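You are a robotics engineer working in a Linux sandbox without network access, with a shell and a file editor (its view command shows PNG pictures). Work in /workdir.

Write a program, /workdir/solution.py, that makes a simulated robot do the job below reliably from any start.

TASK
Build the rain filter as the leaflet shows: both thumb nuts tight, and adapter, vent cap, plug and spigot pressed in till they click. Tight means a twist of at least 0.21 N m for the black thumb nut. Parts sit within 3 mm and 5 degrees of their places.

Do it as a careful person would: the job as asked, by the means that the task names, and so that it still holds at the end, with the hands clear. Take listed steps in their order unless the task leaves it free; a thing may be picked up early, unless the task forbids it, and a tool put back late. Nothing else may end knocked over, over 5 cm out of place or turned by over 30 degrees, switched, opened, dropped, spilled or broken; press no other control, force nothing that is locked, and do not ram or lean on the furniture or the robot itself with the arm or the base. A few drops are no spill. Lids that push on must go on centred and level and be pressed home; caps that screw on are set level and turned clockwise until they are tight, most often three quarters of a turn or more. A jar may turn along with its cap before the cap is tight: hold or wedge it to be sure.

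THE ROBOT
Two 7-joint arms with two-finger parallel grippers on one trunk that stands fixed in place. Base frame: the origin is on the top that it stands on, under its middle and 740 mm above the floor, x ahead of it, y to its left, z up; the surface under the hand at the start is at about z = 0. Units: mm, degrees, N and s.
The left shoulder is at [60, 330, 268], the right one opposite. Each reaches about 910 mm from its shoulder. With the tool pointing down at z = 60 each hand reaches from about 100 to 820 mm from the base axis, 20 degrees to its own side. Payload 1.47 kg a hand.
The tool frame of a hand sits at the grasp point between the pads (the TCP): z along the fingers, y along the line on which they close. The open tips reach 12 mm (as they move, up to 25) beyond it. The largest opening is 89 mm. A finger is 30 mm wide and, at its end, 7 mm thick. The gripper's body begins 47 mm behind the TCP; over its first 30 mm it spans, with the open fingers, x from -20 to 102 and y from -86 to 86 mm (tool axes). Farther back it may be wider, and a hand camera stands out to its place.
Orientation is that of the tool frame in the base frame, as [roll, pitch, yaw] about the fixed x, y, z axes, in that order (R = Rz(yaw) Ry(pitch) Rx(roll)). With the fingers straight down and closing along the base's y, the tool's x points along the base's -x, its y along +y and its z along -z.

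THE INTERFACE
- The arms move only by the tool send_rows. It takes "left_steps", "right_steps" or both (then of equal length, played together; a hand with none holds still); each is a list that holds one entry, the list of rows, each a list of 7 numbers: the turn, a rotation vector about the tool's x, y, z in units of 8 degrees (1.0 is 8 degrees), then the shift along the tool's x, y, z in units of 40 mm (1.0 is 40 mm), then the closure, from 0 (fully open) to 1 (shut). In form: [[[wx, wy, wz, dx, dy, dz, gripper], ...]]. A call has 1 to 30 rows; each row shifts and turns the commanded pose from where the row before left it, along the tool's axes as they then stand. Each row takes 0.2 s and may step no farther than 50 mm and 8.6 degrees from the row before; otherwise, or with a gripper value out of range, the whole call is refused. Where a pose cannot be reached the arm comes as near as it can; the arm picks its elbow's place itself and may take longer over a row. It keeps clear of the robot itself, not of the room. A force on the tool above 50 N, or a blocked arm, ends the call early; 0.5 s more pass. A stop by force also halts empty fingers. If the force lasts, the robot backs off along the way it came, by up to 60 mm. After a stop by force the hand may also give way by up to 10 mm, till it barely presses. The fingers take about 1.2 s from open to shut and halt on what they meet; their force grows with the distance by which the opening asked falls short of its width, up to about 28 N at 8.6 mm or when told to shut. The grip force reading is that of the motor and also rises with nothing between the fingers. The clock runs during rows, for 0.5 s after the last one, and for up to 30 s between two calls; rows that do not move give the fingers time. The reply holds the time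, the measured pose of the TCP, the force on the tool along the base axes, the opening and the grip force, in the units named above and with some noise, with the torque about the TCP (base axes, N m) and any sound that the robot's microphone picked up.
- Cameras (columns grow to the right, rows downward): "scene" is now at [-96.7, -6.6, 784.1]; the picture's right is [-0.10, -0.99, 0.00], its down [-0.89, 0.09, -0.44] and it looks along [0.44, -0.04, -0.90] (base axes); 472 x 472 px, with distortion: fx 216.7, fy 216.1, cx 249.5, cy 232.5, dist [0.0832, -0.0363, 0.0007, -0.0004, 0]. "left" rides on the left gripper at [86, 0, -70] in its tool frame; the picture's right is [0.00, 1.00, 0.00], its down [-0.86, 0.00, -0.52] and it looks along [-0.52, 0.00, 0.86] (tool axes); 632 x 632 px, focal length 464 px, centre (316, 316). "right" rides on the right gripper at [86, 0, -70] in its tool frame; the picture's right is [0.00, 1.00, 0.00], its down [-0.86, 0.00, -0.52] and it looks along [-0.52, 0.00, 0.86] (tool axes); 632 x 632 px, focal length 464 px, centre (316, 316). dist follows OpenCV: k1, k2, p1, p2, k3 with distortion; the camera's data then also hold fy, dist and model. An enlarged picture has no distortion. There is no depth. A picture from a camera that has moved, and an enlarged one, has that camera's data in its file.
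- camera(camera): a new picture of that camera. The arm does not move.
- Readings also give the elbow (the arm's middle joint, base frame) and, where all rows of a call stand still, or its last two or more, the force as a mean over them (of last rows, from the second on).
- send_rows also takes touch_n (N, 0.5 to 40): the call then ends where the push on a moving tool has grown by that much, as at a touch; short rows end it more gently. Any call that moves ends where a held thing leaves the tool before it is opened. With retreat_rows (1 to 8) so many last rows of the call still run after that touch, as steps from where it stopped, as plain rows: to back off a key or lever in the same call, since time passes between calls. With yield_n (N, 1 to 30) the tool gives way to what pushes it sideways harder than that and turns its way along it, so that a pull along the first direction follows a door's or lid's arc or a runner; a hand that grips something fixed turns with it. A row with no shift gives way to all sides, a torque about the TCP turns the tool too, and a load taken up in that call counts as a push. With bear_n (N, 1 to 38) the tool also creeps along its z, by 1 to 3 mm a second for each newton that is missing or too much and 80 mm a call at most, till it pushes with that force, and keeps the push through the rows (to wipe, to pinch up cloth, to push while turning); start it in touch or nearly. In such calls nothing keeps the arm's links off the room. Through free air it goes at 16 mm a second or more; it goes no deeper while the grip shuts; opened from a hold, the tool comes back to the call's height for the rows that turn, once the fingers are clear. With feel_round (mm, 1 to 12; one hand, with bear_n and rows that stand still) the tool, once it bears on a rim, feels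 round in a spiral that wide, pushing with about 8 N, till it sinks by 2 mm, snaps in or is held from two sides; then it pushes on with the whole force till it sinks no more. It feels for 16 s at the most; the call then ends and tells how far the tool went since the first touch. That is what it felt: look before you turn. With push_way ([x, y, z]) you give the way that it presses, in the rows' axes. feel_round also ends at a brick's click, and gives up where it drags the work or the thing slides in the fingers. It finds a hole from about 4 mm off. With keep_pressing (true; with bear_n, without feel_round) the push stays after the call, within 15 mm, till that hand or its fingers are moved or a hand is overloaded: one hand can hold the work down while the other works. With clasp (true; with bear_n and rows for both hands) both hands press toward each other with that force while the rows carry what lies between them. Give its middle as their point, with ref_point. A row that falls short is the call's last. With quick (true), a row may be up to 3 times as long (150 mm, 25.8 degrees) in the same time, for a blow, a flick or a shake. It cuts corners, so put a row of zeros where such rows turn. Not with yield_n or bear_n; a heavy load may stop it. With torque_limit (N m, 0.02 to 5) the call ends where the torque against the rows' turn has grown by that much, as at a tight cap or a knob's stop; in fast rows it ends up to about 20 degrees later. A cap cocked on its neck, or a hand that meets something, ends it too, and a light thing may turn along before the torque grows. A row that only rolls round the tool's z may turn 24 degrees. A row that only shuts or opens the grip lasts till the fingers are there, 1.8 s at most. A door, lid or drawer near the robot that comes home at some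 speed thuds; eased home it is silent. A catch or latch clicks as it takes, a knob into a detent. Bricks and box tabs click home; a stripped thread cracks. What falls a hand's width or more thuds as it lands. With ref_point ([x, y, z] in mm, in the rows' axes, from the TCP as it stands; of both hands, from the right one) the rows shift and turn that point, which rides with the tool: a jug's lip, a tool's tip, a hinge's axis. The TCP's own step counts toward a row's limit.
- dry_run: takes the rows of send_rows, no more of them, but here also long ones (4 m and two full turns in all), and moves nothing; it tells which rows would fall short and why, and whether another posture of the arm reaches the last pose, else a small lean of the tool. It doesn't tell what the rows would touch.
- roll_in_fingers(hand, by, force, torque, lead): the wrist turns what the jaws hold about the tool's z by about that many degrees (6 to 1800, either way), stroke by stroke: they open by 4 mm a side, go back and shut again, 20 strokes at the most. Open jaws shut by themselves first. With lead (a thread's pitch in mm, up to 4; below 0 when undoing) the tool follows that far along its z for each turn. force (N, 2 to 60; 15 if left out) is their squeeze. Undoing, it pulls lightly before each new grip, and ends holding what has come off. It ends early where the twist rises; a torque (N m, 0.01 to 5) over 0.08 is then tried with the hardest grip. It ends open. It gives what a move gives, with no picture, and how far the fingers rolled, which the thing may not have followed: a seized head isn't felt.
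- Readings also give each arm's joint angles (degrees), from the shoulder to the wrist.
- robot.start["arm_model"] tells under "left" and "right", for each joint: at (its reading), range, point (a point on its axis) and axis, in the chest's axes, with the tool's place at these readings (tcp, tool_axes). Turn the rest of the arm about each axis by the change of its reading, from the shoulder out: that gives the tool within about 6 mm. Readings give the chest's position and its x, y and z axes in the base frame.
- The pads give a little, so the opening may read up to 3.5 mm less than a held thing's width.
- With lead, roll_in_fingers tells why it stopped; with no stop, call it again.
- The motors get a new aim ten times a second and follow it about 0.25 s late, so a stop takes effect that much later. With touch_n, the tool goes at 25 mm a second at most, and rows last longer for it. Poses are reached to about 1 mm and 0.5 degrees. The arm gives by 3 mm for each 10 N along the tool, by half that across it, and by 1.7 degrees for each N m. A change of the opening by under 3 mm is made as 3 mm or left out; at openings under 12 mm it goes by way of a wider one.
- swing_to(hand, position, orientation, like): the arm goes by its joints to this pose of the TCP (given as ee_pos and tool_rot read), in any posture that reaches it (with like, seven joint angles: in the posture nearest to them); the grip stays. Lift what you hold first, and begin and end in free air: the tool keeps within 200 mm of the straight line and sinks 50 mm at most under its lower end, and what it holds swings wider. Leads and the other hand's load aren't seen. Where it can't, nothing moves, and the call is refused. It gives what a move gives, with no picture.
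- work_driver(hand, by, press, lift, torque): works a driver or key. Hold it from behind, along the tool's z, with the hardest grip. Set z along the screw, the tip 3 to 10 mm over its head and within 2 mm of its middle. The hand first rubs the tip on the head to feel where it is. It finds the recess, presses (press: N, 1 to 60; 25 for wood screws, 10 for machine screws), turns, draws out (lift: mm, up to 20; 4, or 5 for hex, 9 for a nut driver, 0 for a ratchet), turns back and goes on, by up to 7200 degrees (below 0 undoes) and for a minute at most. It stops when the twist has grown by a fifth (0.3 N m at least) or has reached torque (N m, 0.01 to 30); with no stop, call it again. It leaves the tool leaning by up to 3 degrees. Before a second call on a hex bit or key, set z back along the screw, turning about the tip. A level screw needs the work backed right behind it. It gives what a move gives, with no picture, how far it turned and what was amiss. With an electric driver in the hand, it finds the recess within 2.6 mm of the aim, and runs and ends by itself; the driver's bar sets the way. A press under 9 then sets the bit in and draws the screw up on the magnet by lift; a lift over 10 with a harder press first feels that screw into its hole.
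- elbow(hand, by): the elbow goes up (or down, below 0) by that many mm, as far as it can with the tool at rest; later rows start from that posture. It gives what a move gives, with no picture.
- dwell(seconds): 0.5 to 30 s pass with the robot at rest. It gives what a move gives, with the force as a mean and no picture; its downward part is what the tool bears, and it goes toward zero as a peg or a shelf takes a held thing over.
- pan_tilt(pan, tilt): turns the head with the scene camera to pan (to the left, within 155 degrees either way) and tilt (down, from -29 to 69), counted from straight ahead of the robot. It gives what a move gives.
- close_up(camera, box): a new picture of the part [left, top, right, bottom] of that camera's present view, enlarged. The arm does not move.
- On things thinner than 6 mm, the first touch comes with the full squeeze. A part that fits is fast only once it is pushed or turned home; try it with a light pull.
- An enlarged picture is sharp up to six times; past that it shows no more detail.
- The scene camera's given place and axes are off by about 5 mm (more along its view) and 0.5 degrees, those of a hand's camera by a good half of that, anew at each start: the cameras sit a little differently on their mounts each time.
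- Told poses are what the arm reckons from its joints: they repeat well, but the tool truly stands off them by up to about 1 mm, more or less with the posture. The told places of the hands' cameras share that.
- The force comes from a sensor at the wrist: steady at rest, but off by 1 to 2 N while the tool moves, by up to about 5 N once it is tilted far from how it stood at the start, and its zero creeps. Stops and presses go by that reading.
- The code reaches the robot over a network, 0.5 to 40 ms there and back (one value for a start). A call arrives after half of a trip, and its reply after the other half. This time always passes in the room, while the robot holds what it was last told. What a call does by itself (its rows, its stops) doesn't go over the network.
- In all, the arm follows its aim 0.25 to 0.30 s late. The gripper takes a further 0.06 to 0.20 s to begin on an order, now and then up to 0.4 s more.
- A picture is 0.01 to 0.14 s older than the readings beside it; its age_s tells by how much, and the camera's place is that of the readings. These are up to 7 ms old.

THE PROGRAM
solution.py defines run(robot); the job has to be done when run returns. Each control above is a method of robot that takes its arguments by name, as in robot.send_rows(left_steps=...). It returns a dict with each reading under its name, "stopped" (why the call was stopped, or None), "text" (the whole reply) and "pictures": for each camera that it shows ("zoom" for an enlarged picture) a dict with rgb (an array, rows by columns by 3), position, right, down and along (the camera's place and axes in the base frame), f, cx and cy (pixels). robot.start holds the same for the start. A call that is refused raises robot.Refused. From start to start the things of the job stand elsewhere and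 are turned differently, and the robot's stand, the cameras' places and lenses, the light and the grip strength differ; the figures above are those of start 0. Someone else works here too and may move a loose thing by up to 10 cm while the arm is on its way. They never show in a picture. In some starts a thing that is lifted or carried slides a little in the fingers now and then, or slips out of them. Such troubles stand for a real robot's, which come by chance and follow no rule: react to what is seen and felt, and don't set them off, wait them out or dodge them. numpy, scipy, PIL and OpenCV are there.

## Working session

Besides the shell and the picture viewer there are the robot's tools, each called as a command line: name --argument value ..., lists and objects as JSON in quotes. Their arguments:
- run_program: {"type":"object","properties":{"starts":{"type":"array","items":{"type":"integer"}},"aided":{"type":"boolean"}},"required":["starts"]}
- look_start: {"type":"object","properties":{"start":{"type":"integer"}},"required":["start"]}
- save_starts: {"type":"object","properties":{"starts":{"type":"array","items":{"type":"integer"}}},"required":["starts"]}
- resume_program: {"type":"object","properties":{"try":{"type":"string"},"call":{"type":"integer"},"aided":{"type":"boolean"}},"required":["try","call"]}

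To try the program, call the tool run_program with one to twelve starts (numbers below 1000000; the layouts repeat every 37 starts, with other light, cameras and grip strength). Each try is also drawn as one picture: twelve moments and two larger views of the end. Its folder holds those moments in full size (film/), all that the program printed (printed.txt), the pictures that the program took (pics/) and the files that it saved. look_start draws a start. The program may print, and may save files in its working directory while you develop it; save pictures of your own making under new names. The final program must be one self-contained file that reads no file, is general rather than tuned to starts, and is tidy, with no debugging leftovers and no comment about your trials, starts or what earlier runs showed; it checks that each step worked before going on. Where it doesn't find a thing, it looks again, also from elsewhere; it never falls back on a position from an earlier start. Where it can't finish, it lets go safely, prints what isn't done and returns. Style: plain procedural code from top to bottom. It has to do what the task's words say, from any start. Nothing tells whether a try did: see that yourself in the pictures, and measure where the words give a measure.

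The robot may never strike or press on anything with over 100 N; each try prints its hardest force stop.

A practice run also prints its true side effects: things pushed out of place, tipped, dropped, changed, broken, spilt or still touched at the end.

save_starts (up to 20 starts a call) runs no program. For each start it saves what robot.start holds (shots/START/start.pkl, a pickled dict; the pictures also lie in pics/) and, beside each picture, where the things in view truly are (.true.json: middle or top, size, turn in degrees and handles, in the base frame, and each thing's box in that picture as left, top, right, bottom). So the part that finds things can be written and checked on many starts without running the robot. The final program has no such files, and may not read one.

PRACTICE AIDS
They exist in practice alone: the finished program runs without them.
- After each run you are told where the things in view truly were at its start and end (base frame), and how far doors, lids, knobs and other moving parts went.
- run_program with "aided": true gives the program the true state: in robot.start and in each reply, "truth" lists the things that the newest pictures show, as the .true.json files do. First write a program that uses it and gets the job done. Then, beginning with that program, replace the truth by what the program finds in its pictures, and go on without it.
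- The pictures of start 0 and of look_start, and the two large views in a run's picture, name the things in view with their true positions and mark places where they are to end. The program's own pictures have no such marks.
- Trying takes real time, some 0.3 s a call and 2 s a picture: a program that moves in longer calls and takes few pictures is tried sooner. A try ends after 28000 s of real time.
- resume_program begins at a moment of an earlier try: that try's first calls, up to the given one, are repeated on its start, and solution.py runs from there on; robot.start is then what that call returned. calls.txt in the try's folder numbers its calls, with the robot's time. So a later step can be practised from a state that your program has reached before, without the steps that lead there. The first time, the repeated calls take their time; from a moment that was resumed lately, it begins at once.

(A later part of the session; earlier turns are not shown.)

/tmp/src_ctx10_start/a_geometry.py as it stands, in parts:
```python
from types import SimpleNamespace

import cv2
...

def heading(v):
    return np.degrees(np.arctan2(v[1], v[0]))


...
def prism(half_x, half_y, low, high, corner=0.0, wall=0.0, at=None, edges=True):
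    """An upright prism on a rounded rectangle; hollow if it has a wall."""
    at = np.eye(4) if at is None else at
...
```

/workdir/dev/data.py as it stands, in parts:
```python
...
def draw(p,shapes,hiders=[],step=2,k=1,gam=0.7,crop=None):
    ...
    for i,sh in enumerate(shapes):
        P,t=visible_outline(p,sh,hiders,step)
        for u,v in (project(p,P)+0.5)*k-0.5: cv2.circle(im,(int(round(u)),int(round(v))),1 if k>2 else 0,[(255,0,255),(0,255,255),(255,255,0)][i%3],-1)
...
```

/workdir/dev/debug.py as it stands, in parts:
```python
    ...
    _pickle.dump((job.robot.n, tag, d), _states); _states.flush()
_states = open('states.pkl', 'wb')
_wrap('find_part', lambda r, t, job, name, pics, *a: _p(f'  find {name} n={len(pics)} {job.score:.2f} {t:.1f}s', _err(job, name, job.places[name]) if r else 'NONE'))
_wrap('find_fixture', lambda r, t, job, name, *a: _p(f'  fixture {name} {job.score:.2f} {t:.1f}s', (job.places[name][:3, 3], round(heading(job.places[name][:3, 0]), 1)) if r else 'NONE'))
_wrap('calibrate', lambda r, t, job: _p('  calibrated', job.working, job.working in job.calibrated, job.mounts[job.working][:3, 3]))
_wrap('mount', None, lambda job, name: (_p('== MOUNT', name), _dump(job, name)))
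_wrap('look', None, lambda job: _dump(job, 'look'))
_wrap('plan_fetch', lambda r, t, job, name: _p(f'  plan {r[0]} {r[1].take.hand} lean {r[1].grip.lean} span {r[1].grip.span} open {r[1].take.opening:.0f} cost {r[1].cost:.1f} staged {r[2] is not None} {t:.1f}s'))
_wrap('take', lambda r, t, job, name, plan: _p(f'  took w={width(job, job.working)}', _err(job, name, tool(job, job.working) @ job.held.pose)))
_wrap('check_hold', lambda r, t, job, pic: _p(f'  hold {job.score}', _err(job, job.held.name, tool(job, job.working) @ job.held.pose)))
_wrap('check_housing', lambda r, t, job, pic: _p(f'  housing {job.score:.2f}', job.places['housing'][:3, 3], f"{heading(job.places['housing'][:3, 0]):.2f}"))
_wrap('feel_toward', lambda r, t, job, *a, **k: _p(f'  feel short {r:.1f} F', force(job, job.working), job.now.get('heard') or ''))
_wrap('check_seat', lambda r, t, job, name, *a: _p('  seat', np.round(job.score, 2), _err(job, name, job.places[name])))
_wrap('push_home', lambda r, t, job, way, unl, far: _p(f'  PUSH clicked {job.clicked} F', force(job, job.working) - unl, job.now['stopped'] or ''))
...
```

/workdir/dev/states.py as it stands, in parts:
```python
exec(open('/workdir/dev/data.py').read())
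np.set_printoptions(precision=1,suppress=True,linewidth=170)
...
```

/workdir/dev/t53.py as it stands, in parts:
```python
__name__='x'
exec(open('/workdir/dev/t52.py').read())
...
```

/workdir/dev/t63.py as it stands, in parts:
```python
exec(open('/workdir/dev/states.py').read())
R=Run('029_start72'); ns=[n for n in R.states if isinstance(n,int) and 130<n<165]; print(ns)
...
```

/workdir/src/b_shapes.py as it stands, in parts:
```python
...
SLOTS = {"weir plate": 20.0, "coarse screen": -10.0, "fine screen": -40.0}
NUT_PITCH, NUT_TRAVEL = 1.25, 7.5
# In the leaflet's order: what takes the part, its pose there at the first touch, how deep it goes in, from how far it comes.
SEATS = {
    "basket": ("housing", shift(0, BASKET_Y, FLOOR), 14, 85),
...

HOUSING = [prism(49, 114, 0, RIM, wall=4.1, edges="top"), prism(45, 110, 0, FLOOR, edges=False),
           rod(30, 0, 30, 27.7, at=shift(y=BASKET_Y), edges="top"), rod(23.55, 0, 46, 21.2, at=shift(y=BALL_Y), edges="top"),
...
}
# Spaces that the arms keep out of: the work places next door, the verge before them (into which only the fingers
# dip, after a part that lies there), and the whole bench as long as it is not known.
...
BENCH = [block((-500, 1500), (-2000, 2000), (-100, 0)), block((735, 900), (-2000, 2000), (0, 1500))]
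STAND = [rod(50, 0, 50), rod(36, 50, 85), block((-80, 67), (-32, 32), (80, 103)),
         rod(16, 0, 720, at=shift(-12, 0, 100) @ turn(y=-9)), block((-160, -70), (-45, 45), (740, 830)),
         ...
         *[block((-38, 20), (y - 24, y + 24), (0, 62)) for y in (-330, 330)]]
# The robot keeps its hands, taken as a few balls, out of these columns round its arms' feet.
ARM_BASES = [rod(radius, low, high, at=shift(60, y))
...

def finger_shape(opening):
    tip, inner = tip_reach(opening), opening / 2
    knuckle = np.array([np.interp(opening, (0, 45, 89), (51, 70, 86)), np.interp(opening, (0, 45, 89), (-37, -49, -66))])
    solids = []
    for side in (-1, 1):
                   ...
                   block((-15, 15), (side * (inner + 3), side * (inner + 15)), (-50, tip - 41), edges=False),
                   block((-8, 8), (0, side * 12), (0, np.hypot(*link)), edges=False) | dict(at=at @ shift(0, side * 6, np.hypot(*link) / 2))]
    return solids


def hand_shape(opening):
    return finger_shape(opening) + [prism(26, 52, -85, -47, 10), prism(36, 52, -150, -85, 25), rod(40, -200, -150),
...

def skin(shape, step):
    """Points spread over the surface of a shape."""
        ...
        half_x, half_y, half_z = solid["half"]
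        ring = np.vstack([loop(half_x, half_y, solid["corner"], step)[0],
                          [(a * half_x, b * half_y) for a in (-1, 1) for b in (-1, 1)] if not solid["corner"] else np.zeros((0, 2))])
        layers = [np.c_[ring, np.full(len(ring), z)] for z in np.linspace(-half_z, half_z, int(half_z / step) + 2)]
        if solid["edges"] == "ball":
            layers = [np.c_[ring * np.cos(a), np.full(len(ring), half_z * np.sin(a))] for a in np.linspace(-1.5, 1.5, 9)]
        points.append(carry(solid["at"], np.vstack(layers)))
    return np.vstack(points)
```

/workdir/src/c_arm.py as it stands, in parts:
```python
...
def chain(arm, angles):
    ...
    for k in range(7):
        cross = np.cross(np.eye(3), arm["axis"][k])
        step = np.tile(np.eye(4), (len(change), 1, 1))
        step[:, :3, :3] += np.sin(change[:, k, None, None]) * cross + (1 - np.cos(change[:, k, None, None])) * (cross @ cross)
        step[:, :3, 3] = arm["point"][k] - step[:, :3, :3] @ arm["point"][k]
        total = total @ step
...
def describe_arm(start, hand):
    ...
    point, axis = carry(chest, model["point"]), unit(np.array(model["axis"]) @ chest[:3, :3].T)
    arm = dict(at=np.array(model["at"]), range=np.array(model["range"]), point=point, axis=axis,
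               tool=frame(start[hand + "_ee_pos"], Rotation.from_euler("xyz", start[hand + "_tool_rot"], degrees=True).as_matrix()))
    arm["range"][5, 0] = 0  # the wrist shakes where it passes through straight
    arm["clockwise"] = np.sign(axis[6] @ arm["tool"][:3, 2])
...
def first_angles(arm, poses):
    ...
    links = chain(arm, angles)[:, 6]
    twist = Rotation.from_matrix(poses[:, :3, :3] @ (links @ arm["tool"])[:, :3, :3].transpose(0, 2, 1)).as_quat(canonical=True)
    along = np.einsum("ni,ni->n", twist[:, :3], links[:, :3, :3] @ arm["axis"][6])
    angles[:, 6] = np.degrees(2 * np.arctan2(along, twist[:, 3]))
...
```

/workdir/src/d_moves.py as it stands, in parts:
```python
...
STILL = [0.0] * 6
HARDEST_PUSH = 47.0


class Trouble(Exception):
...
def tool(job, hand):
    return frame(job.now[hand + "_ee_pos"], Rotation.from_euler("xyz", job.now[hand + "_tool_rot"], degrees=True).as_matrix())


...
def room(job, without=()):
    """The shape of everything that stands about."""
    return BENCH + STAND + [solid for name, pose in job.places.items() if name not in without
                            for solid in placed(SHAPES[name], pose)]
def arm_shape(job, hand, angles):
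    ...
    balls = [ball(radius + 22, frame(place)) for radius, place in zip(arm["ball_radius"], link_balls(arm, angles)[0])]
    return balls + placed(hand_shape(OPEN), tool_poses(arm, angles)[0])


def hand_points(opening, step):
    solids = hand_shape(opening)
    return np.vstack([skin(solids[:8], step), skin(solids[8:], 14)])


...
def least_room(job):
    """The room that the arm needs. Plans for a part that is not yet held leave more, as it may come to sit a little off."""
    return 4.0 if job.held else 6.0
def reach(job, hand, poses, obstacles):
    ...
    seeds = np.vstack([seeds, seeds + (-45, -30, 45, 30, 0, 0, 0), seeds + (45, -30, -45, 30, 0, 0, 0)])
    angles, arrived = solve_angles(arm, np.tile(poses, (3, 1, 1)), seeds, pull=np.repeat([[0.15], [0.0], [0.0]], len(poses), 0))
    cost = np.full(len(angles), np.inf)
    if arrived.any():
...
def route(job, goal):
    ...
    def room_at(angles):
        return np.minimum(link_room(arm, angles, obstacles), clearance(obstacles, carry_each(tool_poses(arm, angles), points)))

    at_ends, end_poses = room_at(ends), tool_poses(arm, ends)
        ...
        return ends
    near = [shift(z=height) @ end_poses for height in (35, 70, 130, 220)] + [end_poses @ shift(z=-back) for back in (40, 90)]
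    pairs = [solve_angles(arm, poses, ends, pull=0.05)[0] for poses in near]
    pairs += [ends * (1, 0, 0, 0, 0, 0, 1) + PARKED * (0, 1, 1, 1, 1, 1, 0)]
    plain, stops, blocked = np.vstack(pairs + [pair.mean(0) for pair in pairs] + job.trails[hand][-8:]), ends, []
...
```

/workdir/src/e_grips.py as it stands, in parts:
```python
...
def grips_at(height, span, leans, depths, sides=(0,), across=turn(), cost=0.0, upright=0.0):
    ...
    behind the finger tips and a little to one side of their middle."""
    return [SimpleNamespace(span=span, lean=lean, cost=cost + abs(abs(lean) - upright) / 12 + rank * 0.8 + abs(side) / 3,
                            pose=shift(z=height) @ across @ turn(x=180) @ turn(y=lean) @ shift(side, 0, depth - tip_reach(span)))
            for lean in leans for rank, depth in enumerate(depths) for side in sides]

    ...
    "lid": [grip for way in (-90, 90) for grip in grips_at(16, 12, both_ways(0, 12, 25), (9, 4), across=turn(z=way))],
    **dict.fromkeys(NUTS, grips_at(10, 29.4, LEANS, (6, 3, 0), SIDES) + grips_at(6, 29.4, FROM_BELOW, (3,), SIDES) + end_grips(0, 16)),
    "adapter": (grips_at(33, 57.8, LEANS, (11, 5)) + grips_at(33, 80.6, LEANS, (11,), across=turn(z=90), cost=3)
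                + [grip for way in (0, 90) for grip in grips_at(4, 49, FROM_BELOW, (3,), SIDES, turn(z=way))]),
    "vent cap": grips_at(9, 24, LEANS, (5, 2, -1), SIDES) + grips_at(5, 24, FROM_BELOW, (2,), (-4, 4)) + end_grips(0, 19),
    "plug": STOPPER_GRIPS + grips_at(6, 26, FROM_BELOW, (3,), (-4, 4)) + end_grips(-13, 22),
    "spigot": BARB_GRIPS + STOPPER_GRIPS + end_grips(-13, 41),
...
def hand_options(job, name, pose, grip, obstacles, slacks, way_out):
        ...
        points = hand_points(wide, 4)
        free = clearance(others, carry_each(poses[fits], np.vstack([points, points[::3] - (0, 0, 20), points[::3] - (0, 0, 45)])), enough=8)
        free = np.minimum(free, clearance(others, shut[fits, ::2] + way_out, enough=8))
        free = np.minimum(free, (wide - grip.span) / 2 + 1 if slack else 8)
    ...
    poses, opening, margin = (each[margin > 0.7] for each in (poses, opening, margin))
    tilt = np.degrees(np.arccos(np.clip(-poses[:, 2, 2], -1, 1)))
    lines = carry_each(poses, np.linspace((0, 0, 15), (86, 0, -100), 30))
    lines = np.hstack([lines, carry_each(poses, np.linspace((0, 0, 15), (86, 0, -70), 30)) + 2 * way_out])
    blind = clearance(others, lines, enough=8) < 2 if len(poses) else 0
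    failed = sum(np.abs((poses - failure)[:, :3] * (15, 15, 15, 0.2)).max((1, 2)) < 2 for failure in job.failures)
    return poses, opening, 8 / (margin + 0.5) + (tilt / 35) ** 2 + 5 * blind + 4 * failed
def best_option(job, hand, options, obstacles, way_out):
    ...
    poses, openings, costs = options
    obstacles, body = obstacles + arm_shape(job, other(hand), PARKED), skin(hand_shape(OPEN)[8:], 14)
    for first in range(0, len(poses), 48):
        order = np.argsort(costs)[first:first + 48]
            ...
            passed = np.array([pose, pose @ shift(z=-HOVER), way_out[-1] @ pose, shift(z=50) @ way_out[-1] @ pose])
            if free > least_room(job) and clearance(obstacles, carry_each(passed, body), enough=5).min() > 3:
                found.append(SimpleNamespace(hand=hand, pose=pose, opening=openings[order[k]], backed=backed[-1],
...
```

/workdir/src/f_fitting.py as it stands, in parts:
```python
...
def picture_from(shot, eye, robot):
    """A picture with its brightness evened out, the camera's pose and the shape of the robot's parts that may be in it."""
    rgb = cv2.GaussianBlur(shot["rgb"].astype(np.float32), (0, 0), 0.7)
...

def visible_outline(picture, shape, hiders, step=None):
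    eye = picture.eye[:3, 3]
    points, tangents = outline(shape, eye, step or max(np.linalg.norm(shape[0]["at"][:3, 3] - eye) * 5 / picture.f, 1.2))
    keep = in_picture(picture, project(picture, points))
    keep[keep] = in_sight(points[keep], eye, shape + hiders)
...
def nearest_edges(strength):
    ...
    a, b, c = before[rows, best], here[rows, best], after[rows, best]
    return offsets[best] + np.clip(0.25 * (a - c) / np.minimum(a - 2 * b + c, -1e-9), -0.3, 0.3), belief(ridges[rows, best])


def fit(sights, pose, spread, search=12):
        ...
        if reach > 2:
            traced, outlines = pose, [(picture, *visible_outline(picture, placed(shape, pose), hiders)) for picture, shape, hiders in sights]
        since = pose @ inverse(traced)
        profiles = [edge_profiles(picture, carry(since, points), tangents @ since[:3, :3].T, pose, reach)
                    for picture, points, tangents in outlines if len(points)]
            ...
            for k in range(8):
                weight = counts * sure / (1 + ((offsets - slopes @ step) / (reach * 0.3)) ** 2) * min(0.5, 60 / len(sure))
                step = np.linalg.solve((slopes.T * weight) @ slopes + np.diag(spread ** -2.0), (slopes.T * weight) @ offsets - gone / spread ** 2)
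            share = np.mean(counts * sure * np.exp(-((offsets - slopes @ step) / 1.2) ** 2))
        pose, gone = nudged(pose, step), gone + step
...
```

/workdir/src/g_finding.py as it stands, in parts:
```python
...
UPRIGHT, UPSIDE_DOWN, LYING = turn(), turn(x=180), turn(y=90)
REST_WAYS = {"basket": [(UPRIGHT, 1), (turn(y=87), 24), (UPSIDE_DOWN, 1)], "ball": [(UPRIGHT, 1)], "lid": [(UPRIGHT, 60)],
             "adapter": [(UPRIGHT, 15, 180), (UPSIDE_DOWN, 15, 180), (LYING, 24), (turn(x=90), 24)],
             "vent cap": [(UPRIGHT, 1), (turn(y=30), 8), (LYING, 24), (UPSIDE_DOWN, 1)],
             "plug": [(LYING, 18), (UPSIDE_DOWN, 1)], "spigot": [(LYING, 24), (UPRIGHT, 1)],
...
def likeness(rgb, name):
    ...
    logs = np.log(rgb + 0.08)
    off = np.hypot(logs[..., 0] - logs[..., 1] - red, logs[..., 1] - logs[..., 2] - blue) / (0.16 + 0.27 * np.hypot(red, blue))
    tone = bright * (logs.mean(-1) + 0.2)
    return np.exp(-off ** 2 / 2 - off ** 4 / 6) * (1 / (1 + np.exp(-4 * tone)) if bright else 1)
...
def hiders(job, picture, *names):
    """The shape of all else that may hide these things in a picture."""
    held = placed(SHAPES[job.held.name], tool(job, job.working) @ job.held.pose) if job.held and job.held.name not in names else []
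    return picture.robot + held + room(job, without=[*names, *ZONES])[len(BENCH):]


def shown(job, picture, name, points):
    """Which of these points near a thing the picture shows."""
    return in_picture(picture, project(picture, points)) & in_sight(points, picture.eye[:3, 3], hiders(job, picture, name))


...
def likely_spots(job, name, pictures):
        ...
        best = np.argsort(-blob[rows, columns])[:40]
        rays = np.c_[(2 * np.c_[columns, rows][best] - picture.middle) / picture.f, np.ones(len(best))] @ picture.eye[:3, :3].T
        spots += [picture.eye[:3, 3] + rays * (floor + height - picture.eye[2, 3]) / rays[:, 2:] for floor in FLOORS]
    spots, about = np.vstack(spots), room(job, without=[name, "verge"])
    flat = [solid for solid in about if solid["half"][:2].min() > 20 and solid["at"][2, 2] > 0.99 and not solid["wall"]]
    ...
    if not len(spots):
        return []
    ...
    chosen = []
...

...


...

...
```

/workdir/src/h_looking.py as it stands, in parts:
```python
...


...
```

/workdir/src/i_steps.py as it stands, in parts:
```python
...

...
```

```bash
cd /workdir; cp -r src dev/keep/src_ctx11_pre; cat dev/lib.py | head -30; cat dev/plan_all.py; cat > /tmp/e.py <<'EOF'
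exec(open('dev/sub.py').read())
sub('a_geometry.py',
('''from types import SimpleNamespace
''','''"""Builds the rain filter of the leaflet.

The hand cameras find the housing and the parts by fitting the edges of their shapes to pictures. Each part is then
taken in a grip that also suits its seat, carried there on a free way, set in by touch and pressed or screwed home.
Every step is checked by sight, force or sound, and done again if it did not work."""
from types import SimpleNamespace
'''),
('''def heading(v):
    return np.degrees(np.arctan2(v[1], v[0]))
''','''def angle_from_up(v):
    return np.degrees(np.arccos(np.clip(v[..., 2], -1, 1)))


def read_pose(readings, hand):
    axes = Rotation.from_euler("xyz", readings[hand + "_tool_rot"], degrees=True).as_matrix()
    return frame(readings[hand + "_ee_pos"], axes)
'''),
('''    """An upright prism on a rounded rectangle; hollow if it has a wall."""''',
 '''    """An upright prism on a rounded rectangle; hollow if it has a wall. Edges tells which of them show in pictures."""'''),
)
between('b_shapes.py','# In the leaflet','SEATS = {','''# In the leaflet's order: what takes the part, the part's pose there at the first touch, how deep it goes in
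# and from how far it comes.
''')
between('b_shapes.py','HOUSING = [','# Spaces that','''LEFT_RIGHT = (1, -1)
HOUSING = [prism(49, 114, 0, RIM, wall=4.1, edges="top"), prism(45, 110, 0, FLOOR, edges=False),
           rod(30, 0, 30, 27.7, at=shift(y=BASKET_Y), edges="top"),
           rod(23.55, 0, 46, 21.2, at=shift(y=BALL_Y), edges="top"),
           *[rod(13, -13, 0, 9.6, at=port, edges="top") for port in PORTS.values()],
           *[block((-11.7, 11.7), (side * 114, side * 149.8), (0, 94.2), edges="top") for side in (-1, 1)],
           *[block((-11.6, 11.6), (side * 150, side * 171.8), (-20, 4.4), edges="top") for side in (-1, 1)],
           *[rod(3.8, RIM, 114.5, at=shift(y=side * STUD_Y), edges="sides") for side in (-1, 1)],
           *[block((side * 39.5, side * 46), (-46.5, 26.5), (0, RIM), edges=False) for side in (-1, 1)]]
LID = [prism(49.2, 114, 0, 5, edges="top"), prism(5.2, 31.6, 5, 26.1, edges="top"), prism(6, 32, 5, 25, edges=False),
       rod(28, 5, 22.2, 25.5, at=shift(y=BASKET_Y), edges="top"), rod(6.4, 5, 17, at=shift(y=BALL_Y), edges="top"),
       *[block((-13.9, 13.9), (side * 114, side * 151.8), (0, 5), edges="top") for side in (-1, 1)],
       *[rod(4.75, 0, 5, at=shift(y=side * STUD_Y), edges="top") for side in (-1, 1)]]
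WEIR, SCREEN = ([prism(44, 3, 0, 72), prism(37, 3, sill, 60)] for sill in (38, 6))  # a plate and its window
NUT = [rod(14.65, 4, 16), rod(8, 0, 4), rod(4.3, 0, 16, edges="ends")]
STOPPER = [rod(13, 0, 22), rod(8, -10, 0, edges="sides"), rod(6.7, -13, -10, edges="bottom")]
SHAPES = {
    "housing": HOUSING, "lid": LID, "weir plate": WEIR, "coarse screen": SCREEN, "fine screen": SCREEN,
    "basket": [rod(28, 58, 72, 25.7), rod(24.3, 0, 8), rod(26, 8, 58, 24, edges=False)],
    "ball": [ball(18)],
    "first nut": NUT, "second nut": NUT,
    "adapter": [prism(40.3, 28.9, 20, 43, 11, 2.6), rod(24.5, 0, 21.5, 20.5), rod(28.5, 20, 23, 22, edges=False),
                prism(40, 28.6, 20, 23, 11, 6, edges=False),
                *[block((side * 22, side * 36), (-24, 24), (20, 23), edges=False) for side in (-1, 1)]],
    "vent cap": [rod(12, 0, 16), rod(9.6, 0, 10, edges="bottom"), rod(8.3, 16, 19, edges="dome")],
    "plug": STOPPER, "spigot": STOPPER + [rod(6.5, 22, 41), rod(3.9, -13, 41, edges="ends")],
    "stand": [prism(47, 100, 0, STAND_TOP)],
    "rack": [prism(52, 65, -20, 8, edges="top"),
             *[block((side * 45, side * 52), (-60, 60), (8, 30), edges="top") for side in (-1, 1)],
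             *[rod(3.5, 8, 9, at=shift(y=y), edges="top") for y in (-20, 20)]],
    "board": [prism(104.8, 69.8, -20, 8, edges="top"), rod(12.5, 8, 11, 10, at=shift(67.5, 36), edges="top"),
              *[rod(3.5, 8, 16.5, at=shift(5, y), edges="top") for y in (-36, 36)],
              *[block((-85, -52), (y - 2, y + 2), (8, 12.5), edges="top") for y in (-44, -28, 28, 44)]],
    "leaflet": [prism(148, 210, -40, 0, at=turn(y=-63) @ shift(148), edges="top"),
                block((20, 193), (-210, 210), (0, 30), edges=False)],
}
'''.replace('LEFT_RIGHT = (1, -1)\n',''))
sub('b_shapes.py',
('STAND = [rod(50, 0, 50), rod(36, 50, 85)','TRUNK = [rod(50, 0, 50), rod(36, 50, 85)'),
('''    knuckle = np.array([np.interp(opening, (0, 45, 89), (51, 70, 86)), np.interp(opening, (0, 45, 89), (-37, -49, -66))])
''','''    knuckle = np.array([np.interp(opening, (0, 45, 89), places) for places in ((51, 70, 86), (-37, -49, -66))])
'''),
('''                   block((-8, 8), (0, side * 12), (0, np.hypot(*link)), edges=False) | dict(at=at @ shift(0, side * 6, np.hypot(*link) / 2))]
''','''                   prism(8, 6, 0, np.hypot(*link), at=at @ shift(y=side * 6), edges=False)]
'''),
('''        ring = np.vstack([loop(half_x, half_y, solid["corner"], step)[0],
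                          [(a * half_x, b * half_y) for a in (-1, 1) for b in (-1, 1)] if not solid["corner"] else np.zeros((0, 2))])
''','''        corners = [] if solid["corner"] else [(a * half_x, b * half_y) for a in (-1, 1) for b in (-1, 1)]
        ring = np.vstack([loop(half_x, half_y, solid["corner"], step)[0], *corners])
'''),
('''            layers = [np.c_[ring * np.cos(a), np.full(len(ring), half_z * np.sin(a))] for a in np.linspace(-1.5, 1.5, 9)]
''','''            latitudes = np.linspace(-1.5, 1.5, 9)
            layers = [np.c_[ring * np.cos(a), np.full(len(ring), half_z * np.sin(a))] for a in latitudes]
'''),
('''def finger_shape(opening):
''','''def finger_shape(opening):
    """Of each finger: its tip, the rib behind that, its shank and the link to the hand."""
'''),
)
sub('c_arm.py',
('''        step[:, :3, :3] += np.sin(change[:, k, None, None]) * cross + (1 - np.cos(change[:, k, None, None])) * (cross @ cross)
''','''        step[:, :3, :3] += np.sin(angle) * cross + (1 - np.cos(angle)) * (cross @ cross)
'''),
('''        cross = np.cross(np.eye(3), arm["axis"][k])
''','''        cross, angle = np.cross(np.eye(3), arm["axis"][k]), change[:, k, None, None]
'''),
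('''    arm = dict(at=np.array(model["at"]), range=np.array(model["range"]), point=point, axis=axis,
               tool=frame(start[hand + "_ee_pos"], Rotation.from_euler("xyz", start[hand + "_tool_rot"], degrees=True).as_matrix()))
''','''    arm = dict(at=np.array(model["at"]), range=np.array(model["range"]), point=point, axis=axis,
               tool=read_pose(start, hand))
'''),
('''    twist = Rotation.from_matrix(poses[:, :3, :3] @ (links @ arm["tool"])[:, :3, :3].transpose(0, 2, 1)).as_quat(canonical=True)
''','''    twist = Rotation.from_matrix((poses @ inverse(links @ arm["tool"]))[:, :3, :3]).as_quat(canonical=True)
'''),
)
sub('d_moves.py',
('''    return frame(job.now[hand + "_ee_pos"], Rotation.from_euler("xyz", job.now[hand + "_tool_rot"], degrees=True).as_matrix())
''','''    return read_pose(job.now, hand)
'''),
('BENCH + STAND + [','BENCH + TRUNK + ['),
('''    """The room that the arm needs. Plans for a part that is not yet held leave more, as it may come to sit a little off."""''',
 '''    """The room that the arm needs; more for a part that is not yet held, as it may come to sit a little off."""'''),
('''    angles, arrived = solve_angles(arm, np.tile(poses, (3, 1, 1)), seeds, pull=np.repeat([[0.15], [0.0], [0.0]], len(poses), 0))
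''','''    pulls = np.repeat([[0.15], [0.0], [0.0]], len(poses), 0)
    angles, arrived = solve_angles(arm, np.tile(poses, (3, 1, 1)), seeds, pulls)
'''),
('''        return np.minimum(link_room(arm, angles, obstacles), clearance(obstacles, carry_each(tool_poses(arm, angles), points)))
''','''        hand_room = clearance(obstacles, carry_each(tool_poses(arm, angles), points))
        return np.minimum(link_room(arm, angles, obstacles), hand_room)
'''),
('''    near = [shift(z=height) @ end_poses for height in (35, 70, 130, 220)] + [end_poses @ shift(z=-back) for back in (40, 90)]
''','''    near = [shift(z=height) @ end_poses for height in (35, 70, 130, 220)]
    near += [end_poses @ shift(z=-back) for back in (40, 90)]
'''),
('''def hand_points(opening, step):
    solids = hand_shape(opening)
    return np.vstack([skin(solids[:8], step), skin(solids[8:], 14)])
''','''def hand_points(opening, step):
    return np.vstack([skin(finger_shape(opening), step), BODY_POINTS])
'''),
('''    return balls + placed(hand_shape(OPEN), tool_poses(arm, angles)[0])''','''    return balls + placed(finger_shape(OPEN) + HAND_BODY, tool_poses(arm, angles)[0])'''),
('''HARDEST_PUSH = 47.0
''','''HARDEST_PUSH = 47.0
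BODY_POINTS = skin(HAND_BODY, 14)
'''),
)
between('b_shapes.py','def hand_shape','def skin','')
sub('b_shapes.py',('''# The robot keeps its hands''','''# A hand without its fingers, with its camera.
HAND_BODY = [prism(26, 52, -85, -47, 10), prism(36, 52, -150, -85, 25), rod(40, -200, -150),
             block((-57, -28), (-17, 17), (-119, -79)), prism(14, 14, -13, 13, at=shift(91, 0, -80) @ turn(y=-31)),
             prism(30, 6, -6, 6, at=shift(58, 0, -104) @ turn(y=-31))]
# The robot keeps its hands'''))
sub('e_grips.py',
('''    return [SimpleNamespace(span=span, lean=lean, cost=cost + abs(abs(lean) - upright) / 12 + rank * 0.8 + abs(side) / 3,
                            pose=shift(z=height) @ across @ turn(x=180) @ turn(y=lean) @ shift(side, 0, depth - tip_reach(span)))
''','''    point = shift(z=height) @ across @ turn(x=180)
    return [SimpleNamespace(span=span, pose=point @ turn(y=lean) @ shift(side, 0, depth - tip_reach(span)),
                            cost=cost + abs(abs(lean) - upright) / 12 + rank * 0.8 + abs(side) / 3)
'''),
('''    **dict.fromkeys(NUTS, grips_at(10, 29.4, LEANS, (6, 3, 0), SIDES) + grips_at(6, 29.4, FROM_BELOW, (3,), SIDES) + end_grips(0, 16)),
''','''    **dict.fromkeys(NUTS, grips_at(10, NUT_WIDTH, LEANS, (6, 3, 0), SIDES)
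                    + grips_at(6, NUT_WIDTH, FROM_BELOW, (3,), SIDES) + end_grips(0, 16)),
'''),
('''    "vent cap": grips_at(9, 24, LEANS, (5, 2, -1), SIDES) + grips_at(5, 24, FROM_BELOW, (2,), (-4, 4)) + end_grips(0, 19),
''','''    "vent cap": (grips_at(9, 24, LEANS, (5, 2, -1), SIDES) + grips_at(5, 24, FROM_BELOW, (2,), (-4, 4))
                 + end_grips(0, 19)),
'''),
('''        free = clearance(others, carry_each(poses[fits], np.vstack([points, points[::3] - (0, 0, 20), points[::3] - (0, 0, 45)])), enough=8)
''','''        way_in = np.vstack([points, points[::3] - (0, 0, 20), points[::3] - (0, 0, 45)])
        free = clearance(others, carry_each(poses[fits], way_in), enough=8)
'''),
('''    tilt = np.degrees(np.arccos(np.clip(-poses[:, 2, 2], -1, 1)))
    lines = carry_each(poses, np.linspace((0, 0, 15), (86, 0, -100), 30))
    lines = np.hstack([lines, carry_each(poses, np.linspace((0, 0, 15), (86, 0, -70), 30)) + 2 * way_out])
    blind = clearance(others, lines, enough=8) < 2 if len(poses) else 0
''','''    tilt = angle_from_up(-poses[:, :3, 2])
    sight_lines = np.hstack([carry_each(poses, np.linspace((0, 0, 15), (86, 0, -100), 30)),
                             carry_each(poses, np.linspace((0, 0, 15), (86, 0, -70), 30)) + 2 * way_out])
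    blind = clearance(others, sight_lines, enough=8) < 2 if len(poses) else 0
'''),
('''    obstacles, body = obstacles + arm_shape(job, other(hand), PARKED), skin(hand_shape(OPEN)[8:], 14)
''','''    obstacles = obstacles + arm_shape(job, other(hand), PARKED)
'''),
('carry_each(passed, body)','carry_each(passed, BODY_POINTS)'),
)
sub('b_shapes.py',('NUT_PITCH, NUT_TRAVEL = 1.25, 7.5','NUT_WIDTH, NUT_PITCH, NUT_TRAVEL = 29.4, 1.25, 7.5'))
sub('f_fitting.py',
('''    """A picture with its brightness evened out, the camera's pose and the shape of the robot's parts that may be in it."""''',
 '''    """A picture with its brightness evened out, the camera's pose and the shape of the robot's parts in view."""'''),
('''    points, tangents = outline(shape, eye, step or max(np.linalg.norm(shape[0]["at"][:3, 3] - eye) * 5 / picture.f, 1.2))
''','''    points, tangents = outline(shape, eye, max(np.linalg.norm(shape[0]["at"][:3, 3] - eye) * 5 / picture.f, 1.2))
'''),
('def visible_outline(picture, shape, hiders, step=None):','def visible_outline(picture, shape, hiders):'),
('''    return offsets[best] + np.clip(0.25 * (a - c) / np.minimum(a - 2 * b + c, -1e-9), -0.3, 0.3), belief(ridges[rows, best])
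''','''    summit = np.clip(0.25 * (a - c) / np.minimum(a - 2 * b + c, -1e-9), -0.3, 0.3)
    return offsets[best] + summit, belief(ridges[rows, best])
'''),
('''            traced, outlines = pose, [(picture, *visible_outline(picture, placed(shape, pose), hiders)) for picture, shape, hiders in sights]
''','''            traced, outlines = pose, [(picture, *visible_outline(picture, placed(shape, pose), hiders))
                                      for picture, shape, hiders in sights]
'''),
('''                weight = counts * sure / (1 + ((offsets - slopes @ step) / (reach * 0.3)) ** 2) * min(0.5, 60 / len(sure))
                step = np.linalg.solve((slopes.T * weight) @ slopes + np.diag(spread ** -2.0), (slopes.T * weight) @ offsets - gone / spread ** 2)
''','''                trust = sure / (1 + ((offsets - slopes @ step) / (reach * 0.3)) ** 2) * min(0.5, 60 / len(sure))
                pull = slopes.T * counts * trust
                step = np.linalg.solve(pull @ slopes + np.diag(spread ** -2.0), pull @ offsets - gone / spread ** 2)
'''),
)
sub('g_finding.py',
('''REST_WAYS = {"basket": [(UPRIGHT, 1), (turn(y=87), 24), (UPSIDE_DOWN, 1)], "ball": [(UPRIGHT, 1)], "lid": [(UPRIGHT, 60)],
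''','''REST_WAYS = {"basket": [(UPRIGHT, 1), (turn(y=87), 24), (UPSIDE_DOWN, 1)],
             "ball": [(UPRIGHT, 1)], "lid": [(UPRIGHT, 60)],
'''),
('''    off = np.hypot(logs[..., 0] - logs[..., 1] - red, logs[..., 1] - logs[..., 2] - blue) / (0.16 + 0.27 * np.hypot(red, blue))
''','''    leeway = 0.16 + 0.27 * np.hypot(red, blue)
    off = np.hypot(logs[..., 0] - logs[..., 1] - red, logs[..., 1] - logs[..., 2] - blue) / leeway
'''),
('''    held = placed(SHAPES[job.held.name], tool(job, job.working) @ job.held.pose) if job.held and job.held.name not in names else []
    return picture.robot + held + room(job, without=[*names, *ZONES])[len(BENCH):]
''','''    shape = picture.robot + room(job, without=[*names, *ZONES])[len(BENCH):]
    if job.held and job.held.name not in names:
        shape += placed(SHAPES[job.held.name], tool(job, job.working) @ job.held.pose)
    return shape
'''),
('''    return in_picture(picture, project(picture, points)) & in_sight(points, picture.eye[:3, 3], hiders(job, picture, name))
''','''    free = in_sight(points, picture.eye[:3, 3], hiders(job, picture, name))
    return free & in_picture(picture, project(picture, points))
'''),
('''        rays = np.c_[(2 * np.c_[columns, rows][best] - picture.middle) / picture.f, np.ones(len(best))] @ picture.eye[:3, :3].T
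''','''        pixels = 2 * np.c_[columns, rows][best]
        rays = np.c_[(pixels - picture.middle) / picture.f, np.ones(len(best))] @ picture.eye[:3, :3].T
'''),
('''    spots = spots[(np.abs(spots[:, 0] - 290) < 350) & (distance(about, spots) > 3) & (distance(flat, spots - (height - 1) * UP) > 0)
                  & (distance(flat, spots - (height + 1) * UP) < 0)]
''','''    borne = (distance(flat, spots - (height - 1) * UP) > 0) & (distance(flat, spots - (height + 1) * UP) < 0)
    spots = spots[borne & (np.abs(spots[:, 0] - 290) < 350) & (distance(about, spots) > 3)]
'''),
('''    values = np.array([sample(blob, project(picture, spots)[None] / 2)[0] for picture, blob in zip(pictures, blobs)]) * seen
''','''    values = seen * [sample(blob, project(picture, spots)[None] / 2)[0] for picture, blob in zip(pictures, blobs)]
'''),
('''    tilt = np.degrees(np.arccos(np.clip(pose[2, 2], -1, 1)))
''','''    tilt = angle_from_up(pose[:3, 2])
'''),
('''    return np.mean([layers[way, rim[1], rim[0]] * rim_seen, layers[8, patch[1], patch[0]] * patch_seen, rim_seen, patch_seen], axis=2)
''','''    on_edges, in_colour = layers[way, rim[1], rim[0]] * rim_seen, layers[8, patch[1], patch[0]] * patch_seen
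    return np.mean([on_edges, in_colour, rim_seen, patch_seen], axis=2)
'''),
('''    """By narrowing random tries, the poses near a spot, leaning in any way, that best suit the colours and edges there."""''',
 '''    """By narrowing random tries, the poses near a spot, leaning in any way, that best suit its colours and edges."""'''),
('''    gaps, seen = distance(room(job, without=[name, "verge"]), grid), [shown(job, picture, name, grid) for picture in pictures]
''','''    gaps = distance(room(job, without=[name, "verge"]), grid)
    seen = [shown(job, picture, name, grid) for picture in pictures]
'''),
('''    images = [[*edge_images(picture) * ndimage.maximum_filter(colour, 7), colour] for picture, colour in zip(pictures, colours)]
''','''    images = [[*edge_images(picture) * ndimage.maximum_filter(colour, 7), colour]
              for picture, colour in zip(pictures, colours)]
'''),
('''            sums += agreement(picture, np.array([cv2.GaussianBlur(layer, (0, 0), blur) for layer in layers]), visible[cells], spread)
''','''            blurred = np.array([cv2.GaussianBlur(layer, (0, 0), blur) for layer in layers])
            sums += agreement(picture, blurred, visible[cells], spread)
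'''),
('''            order = order[np.linalg.norm(spread[order, :6] - spread[order[0], :6], axis=2).max(1) > size * (0.1 + 0.15 * scatter)]
''','''            apart = np.linalg.norm(spread[order, :6] - spread[order[0], :6], axis=2).max(1)
            order = order[apart > size * (0.1 + 0.15 * scatter)]
'''),
('''        places, turns = places[parents] + size / 10 * noise[:, :3], Rotation.from_rotvec(0.25 * noise[:, 3:]) * turns[parents]
''','''        places = places[parents] + size / 10 * noise[:, :3]
        turns = Rotation.from_rotvec(0.25 * noise[:, 3:]) * turns[parents]
'''),
('''        best = max(best, rate(job, name, pictures, flipped, max(best.gain - 0.07, -0.05)), key=lambda found: found.worth)
    job.score = best.worth if best else 0
''','''        twin = rate(job, name, pictures, flipped, max(best.gain - 0.07, -0.05))
        best = twin if twin.worth > best.worth else best
'''),
('''    """Note where, within reach of a place, the outline of a big thing lies on the pictures' edges; tell whether it does."""''',
 '''    """Note where, within reach of a place, the pictures show the outline of a big thing; tell whether they do."""'''),
('''    job.score = share
''',''),
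)
sub('h_looking.py',
('''    links = [ball(radius, frame(place)) for side, arm in job.arms.items()
             for link, radius, place in zip(arm["ball_link"], arm["ball_radius"], link_balls(arm, posture(job, side))[0]) if link < 4]
    return picture_from(snap(job), tool(job, hand) @ job.mounts[hand], placed(finger_shape(width(job, hand)), tool(job, hand)) + links)
''','''    robot = placed(finger_shape(width(job, hand)), tool(job, hand))
    for side, arm in job.arms.items():
        balls = zip(arm["ball_link"], arm["ball_radius"], link_balls(arm, posture(job, side))[0])
        robot += [ball(radius, frame(place)) for link, radius, place in balls if link < 4]
    return picture_from(snap(job), tool(job, hand) @ job.mounts[hand], robot)
'''),
('''        sights.append((picture_from(snap(job), job.mounts[hand], []), pad_shape(width(job, hand)), finger_shape(width(job, hand))[1::4]))
''','''        ribs = finger_shape(width(job, hand))[1::4]
        sights.append((picture_from(snap(job), job.mounts[hand], []), pad_shape(width(job, hand)), ribs))
'''),
('''    pose, share = max((fit(sights, shift(*rough[:2, 3], along), (2, 2, 2, 0.3, 0.3, 0.3), 16) for along in range(-15, 16, 3)),
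                      key=lambda found: found[1])
''','''    fits = [fit(sights, shift(*rough[:2, 3], along), (2, 2, 2, 0.3, 0.3, 0.3), 16) for along in range(-15, 16, 3)]
    pose, share = max(fits, key=lambda found: found[1])
'''),
('''    """Bring a camera to look at a point, from above or tilted toward a bearing if it can; give its picture in a list."""''',
 '''    """Bring a camera to look at a point, from above or tilted toward a bearing; give its picture, if any, in a list."""'''),
('''    job.places.update(stand=shift(z=-STAND_TOP) @ job.places["lid"], neighbours=job.places["housing"], verge=job.places["housing"])
''','''    job.places["stand"] = shift(z=-STAND_TOP) @ job.places["lid"]
    job.places["neighbours"] = job.places["verge"] = job.places["housing"]
'''),
)
sub('i_steps.py',
('''    job.score = np.round([score, moved, turned], 2)
''',''),
('''    job.score = share
''',''),
('''            job.score = score, moved, turned
''',''),
('''    """Goals on the bench, with room round them and not far from the housing, where a part can be set down in these ways."""''',
 '''    """Goals on the bench near the housing, with room round them, where a part can be set down in these ways."""'''),
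('''    spots = spots[distance(room(job, without=[name])[len(BENCH):], spots + 10 * UP) > np.ptp(SKINS[name], axis=0).max() / 2 + 35]
''','''    things = room(job, without=[name])[len(BENCH):]
    spots = spots[distance(things, spots + 10 * UP) > np.ptp(SKINS[name], axis=0).max() / 2 + 35]
'''),
('''        if plan_move(job, name, takes_of(job, name, goal.pose, suiting), seat) and (plan := plan_move(job, name, takes, goal)):
            return name, plan, goal
''','''        onward = plan_move(job, name, takes_of(job, name, goal.pose, suiting), seat)
        if onward and (plan := plan_move(job, name, takes, goal)):
            return name, plan, goal
'''),
('''    for bearing in (None, 180, 60):
        for picture in [look(job)] if bearing is None else view(job, job.places[name][:3, 3], 260, tilt=20, bearing=bearing):
''','''    spot = job.places[name][:3, 3]
    for bearing in (None, 180, 60):
        for picture in [look(job)] if bearing is None else view(job, spot, 260, tilt=20, bearing=bearing):
'''),
('''    forget(job, name, job.places[name][:3, 3])
    raise Trouble("it does not sit in its place")''','''    forget(job, name, spot)
    raise Trouble("it does not sit in its place")'''),
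('''    return [SimpleNamespace(span=opening, cost=abs(abs(lean) - upright) / 10,
                            pose=shift(z=height + 5) @ turn(z=spin) @ turn(x=180) @ turn(y=lean) @ shift(14.5 * np.sign(lean), 0, -tip_reach(opening)))
''','''    point = shift(z=height + 5) @ turn(z=spin) @ turn(x=180)
    return [SimpleNamespace(span=opening, cost=abs(abs(lean) - upright) / 10,
                            pose=point @ turn(y=lean) @ shift(14.5 * np.sign(lean), 0, -tip_reach(opening)))
'''),
('''    free = (link_room(arm, angles, obstacles) > 5) & (clearance(obstacles, carry_each(tool_poses(arm, angles), skin(hand_shape(OPEN)[8:], 14))) > 5)
''','''    hand_room = clearance(obstacles, carry_each(tool_poses(arm, angles), BODY_POINTS))
    free = np.minimum(link_room(arm, angles, obstacles), hand_room) > 5
'''),
('''    option, grip = plan_reach(job, name, job.places[name], grips_at(10, 29.4, (0,), (4,)), (NUT_FREE - 29.4,), 10 * UP)
''','''    grips = grips_at(10, NUT_WIDTH, (0,), (4,))
    option, grip = plan_reach(job, name, job.places[name], grips, (NUT_FREE - NUT_WIDTH,), 10 * UP)
'''),
('''    deep = 1.8 if name in NUTS and goal.seat else max(3.5, goal.depth / 5)
''','''    deep = 10 if not goal.seat else 1.8 if name in NUTS else max(3.5, goal.depth / 5)
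'''),
('''    for goal in [resting_goal(name, job.held.home)] + [goal for each in ways for goal in free_places(job, name, each)]:
''','''    goals = [goal for each in ways for goal in free_places(job, name, each)]
    if clearance(placed(HOUSING, job.places["housing"]), carry(job.held.home, SKINS[name])) > 3:
        goals.insert(0, resting_goal(name, job.held.home))
    for goal in goals:
'''),
('''    """Put the held part back where it was, or on a free place of the bench."""''','''    """Put the held part back where it was, unless that is on the housing, or on a free place of the bench."""'''),
)
between('i_steps.py','def run(robot):','    to_do = list','''def new_job(robot):
    """All that is known as the work goes on."""
    start = robot.start
    return SimpleNamespace(
        robot=robot, now=start, chance=np.random.default_rng(0),
        arms={hand: describe_arm(start, hand) for hand in HANDS},
        mounts={hand: inverse(read_pose(start, hand)) @ camera_pose(start["pictures"][hand]) for hand in HANDS},
        calibrated=set(),                       # the hands whose camera's mount has been corrected
        working="right",                        # the hand at work; the other one is parked
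        openings=dict.fromkeys(HANDS, OPEN),    # as last asked
        trails={hand: [] for hand in HANDS},    # postures that the arms have come through
        way_back=None,                          # the pose in free air to which the working hand can back off
        tried=None, failures=[],                # the tool's pose of the present try, and those of failed ones
        places={},                              # the poses of all things that stand about
        last_seen={},                           # where parts were taken or lost
        misses={name: [] for name in SEATS},    # where parts seemed to be, but were not
        held=None, seated=[], clicked=False)


def run(robot):
    job, to_do = new_job(robot), list(SEATS)
''')
sub('i_steps.py',('''    to_do = list(SEATS)
''',''))
EOF
python3 /tmp/e.py; awk 'length>120{print FILENAME":"FNR": "$0}' src/*.py; grep -n "hand_shape\|STAND\b\|\.lean\|heading" src/*.py dev/debug.py dev/lib.py dev/data.py dev/states.py dev/plan_all.py
```

```text
import glob, pickle, json, sys, time
exec(''.join(open(f).read() for f in sorted(glob.glob('/workdir/src/*.py'))))
exec(open('/workdir/dev/truth.py').read())
def start_of(k): return pickle.load(open(f'/workdir/shots/{k}/start.pkl','rb'))
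def truth_of(k):
    out=[]
    for c in('scene','left','right'):
        for t in json.load(open(f'/workdir/shots/{k}/pics/000_{c}.true.json'))['things']:
            if not any(o['name']==t['name'] and o['centre']==t['centre'] for o in out): out.append(t)
    return out
exec(open('/workdir/dev/lib.py').read())
ks=list(range(37))[int(sys.argv[1])::int(sys.argv[2])] if len(sys.argv)==3 else list(map(int,sys.argv[3:]))[int(sys.argv[1])::int(sys.argv[2])]
for k in ks:
    st=start_of(k); P=true_places(truth_of(k)); P.update(true_fixtures(P))
    for n in('plug','spigot'):
        if n in P and P[n][0,2]>0: P[n]=P[n]@shift(z=2*MID[n])@turn(x=180)
    job=SimpleNamespace(now=st,arms={h:describe_arm(st,h) for h in HANDS},places=P,held=None,working='right',failures=[],seated=[],last_seen={})
    out=[];t=time.time()
    for n in SEATS:
        g=seat_of(job,n)
        if n not in P: pass
        else:
            try: pp=P[n]; m,p,s=plan_fetch(job,n); job.working=p.take.hand; out+=[f'{n[:4]}{"*"+m if m!=n else ""}:{p.take.hand[0]}{p.grip.lean}/{p.cost:.0f}{"STAGED" if s else ""}']*int(p.cost>9 or bool(s))
            except Trouble: out.append(f'{n[:4]}:NONE{pp[:3,3].round().astype(int).tolist()}')
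        P[n]=g.pose; job.seated.append(n)
        try:
            if n in PRESSES: o,gr=plan_reach(job,n,P[n],PRESSES[n],(0.,),-3*g.way); out+=[f'[press {n[:4]} {o.hand[0]}{gr.cost:.1f}/{o.cost:.0f}]']*int(o.cost+gr.cost>5)
            if n in NUTS: o,gr=plan_reach(job,n,P[n],grips_at(10,29.4,(0,),(4,)),(8.6,),10*UP); r=roll_range(job,o); out+=[f'[screw {o.hand[0]}{o.cost:.0f} {r[0]}..{r[1]}]']*int(o.cost>5 or r[1]-r[0]<240)
        except Trouble as e: out.append(f'[{n} {e}!!]')
    print(k,int(P['housing'][1,3]),f'{time.time()-t:.0f}s',' '.join(out),flush=True)
dev/debug.py:42:_wrap('find_fixture', lambda r, t, job, name, *a: _p(f'  fixture {name} {job.score:.2f} {t:.1f}s', (job.places[name][:3, 3], round(heading(job.places[name][:3, 0]), 1)) if r else 'NONE'))
dev/debug.py:46:_wrap('plan_fetch', lambda r, t, job, name: _p(f'  plan {r[0]} {r[1].take.hand} lean {r[1].grip.lean} span {r[1].grip.span} open {r[1].take.opening:.0f} cost {r[1].cost:.1f} staged {r[2] is not None} {t:.1f}s'))
dev/debug.py:49:_wrap('check_housing', lambda r, t, job, pic: _p(f'  housing {job.score:.2f}', job.places['housing'][:3, 3], f"{heading(job.places['housing'][:3, 0]):.2f}"))
dev/data.py:45:    y=heading((inverse(b)@a)[:3,0]); y=(y+90)%180-90 if n in('adapter',*SLOTS,'lid','housing','leaflet') else 0
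dev/plan_all.py:13:            try: pp=P[n]; m,p,s=plan_fetch(job,n); job.working=p.take.hand; out+=[f'{n[:4]}{"*"+m if m!=n else ""}:{p.take.hand[0]}{p.grip.lean}/{p.cost:.0f}{"STAGED" if s else ""}']*int(p.cost>9 or bool(s))
```

```bash
cd /workdir; cat >> dev/truth.py <<'EOF'
def heading(v): return np.degrees(np.arctan2(v[1], v[0]))
def lean_of(grip): return round(float(np.degrees(np.arccos(np.clip(-grip.pose[2,2],-1,1)))))
EOF
cat > /tmp/e.py <<'EOF'
exec(open('dev/sub.py').read())
sub('/workdir/dev/plan_all.py',('p.grip.lean','lean_of(p.grip)'))
sub('/workdir/dev/data.py',('visible_outline(p,sh,hiders,step)','visible_outline(p,sh,hiders)'))
sub('/workdir/dev/debug.py',('r[1].grip.lean','lean_of(r[1].grip)'),
("_states = open('states.pkl', 'wb')\n","""_states = open('states.pkl', 'wb')
_S = SimpleNamespace(fit=0, match=[], rate=[])
_wrap('fit', lambda r, t, *a, **k: setattr(_S, 'fit', r[1]))
_wrap('match', lambda r, t, *a, **k: _S.match.append(r[1]))
_wrap('rate', lambda r, t, *a, **k: _S.rate.append(r.worth))
def _fresh(*a, **k): _S.match, _S.rate = [0], [0]
"""),
("""{job.score:.2f} {t:.1f}s', _err(job, name, job.places[name]) if r else 'NONE'))""","""{max(_S.rate):.2f} {t:.1f}s', _err(job, name, job.places[name]) if r else 'NONE'), _fresh)"""),
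("fixture {name} {job.score:.2f}","fixture {name} {_S.fit:.2f}"),
("""hold {job.score}', _err(job, job.held.name, tool(job, job.working) @ job.held.pose)))""","""hold {_S.match[1]:.2f}/{max(_S.match):.2f}', _err(job, job.held.name, tool(job, job.working) @ job.held.pose)), _fresh)"""),
("housing {job.score:.2f}","housing {_S.fit:.2f}"),
("np.round(job.score, 2), _err(job, name, job.places[name])))","np.round(_S.match[1:], 2).tolist(), _err(job, name, job.places[name])), _fresh)"),
)
EOF
python3 /tmp/e.py; grep -n "score" dev/debug.py; dev/dbg.sh; cat > dev/equiv.py <<'EOF'
# old against new source on saved states
import glob,sys
def load(d):
    g={'__name__':'x'}; src=open('/workdir/dev/states.py').read().replace("exec(open('/workdir/dev/data.py').read())",open('/workdir/dev/data.py').read().replace("exec(open('/workdir/dev/lib.py').read())",open('/workdir/dev/lib.py').read().replace('/workdir/src',d)))
    exec(src,g); return g
import numpy as np
out=[]
for d in ('/workdir/dev/keep/'+sys.argv[1],'/workdir/src'):
    g=load(d); R=g['Run']('030_start106'); o=[]
    ns=[n for n in R.states if isinstance(n,int)]
    for n in ns[10::3]:
        job,p=R.at(n)
        if job.held:
            try: g['check_hold'](job,p)
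            except g['Trouble']: pass
            o.append(job.held.pose); o.append(g['check_housing'](job,p))
        elif 'anything' not in job.places:
            for name in list(job.places):
                if name in g['SEATS'] and name not in job.seated and g['best_pictures'](job,name,[p],job.places[name]):
                    o.append(g['rate'](job,name,[p],job.places[name],0.1).pose)
    for k in R.states:
        if not isinstance(k,int):
            job=R.states[k]; m,p,s=g['plan_fetch'](job,k[1]); o.append(p.take.pose); job.working=p.take.hand
            o.append(g['route'](job,p.take.backed))
    out.append(o)
print(len(out[0]),len(out[1]),np.round([np.abs(a-b).max() if a.shape==b.shape else -1 for a,b in zip(*out)],3))
EOF
OMP_NUM_THREADS=1 python3 dev/equiv.py src_ctx11_pre
```

```text
2008 solution.pyTraceback (most recent call last):
  File "/workdir/dev/equiv.py", line 24, in <module>
    o.append(g['route'](job,p.take.backed))
             ~~~~~~~~~~^^^^^^^^^^^^^^^^^^^
  File "<string>", line 580, in route
x.Trouble: no free way for the right arm
```

```bash
cd /workdir; sed -i "s/            o.append(g\['route'\](job,p.take.backed))/            try: o.append(g['route'](job,p.take.backed))\n            except g['Trouble']: pass/" dev/equiv.py; OMP_NUM_THREADS=1 python3 dev/equiv.py src_ctx11_pre
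```

```text
67 67 [0. 0. 0. 0. 0. 0. 0. 0. 0. 0. 0. 0. 0. 0. 0. 0. 0. 0. 0. 0. 0. 0. 0. 0. 0. 0. 0. 0. 0. 0. 0. 0. 0. 0. 0. 0. 0. 0. 0. 0. 0. 0. 0. 0. 0. 0. 0. 0. 0. 0. 0. 0. 0. 0. 0. 0.
 0. 0. 0. 0. 0. 0. 0. 0. 0. 0. 0.]
```

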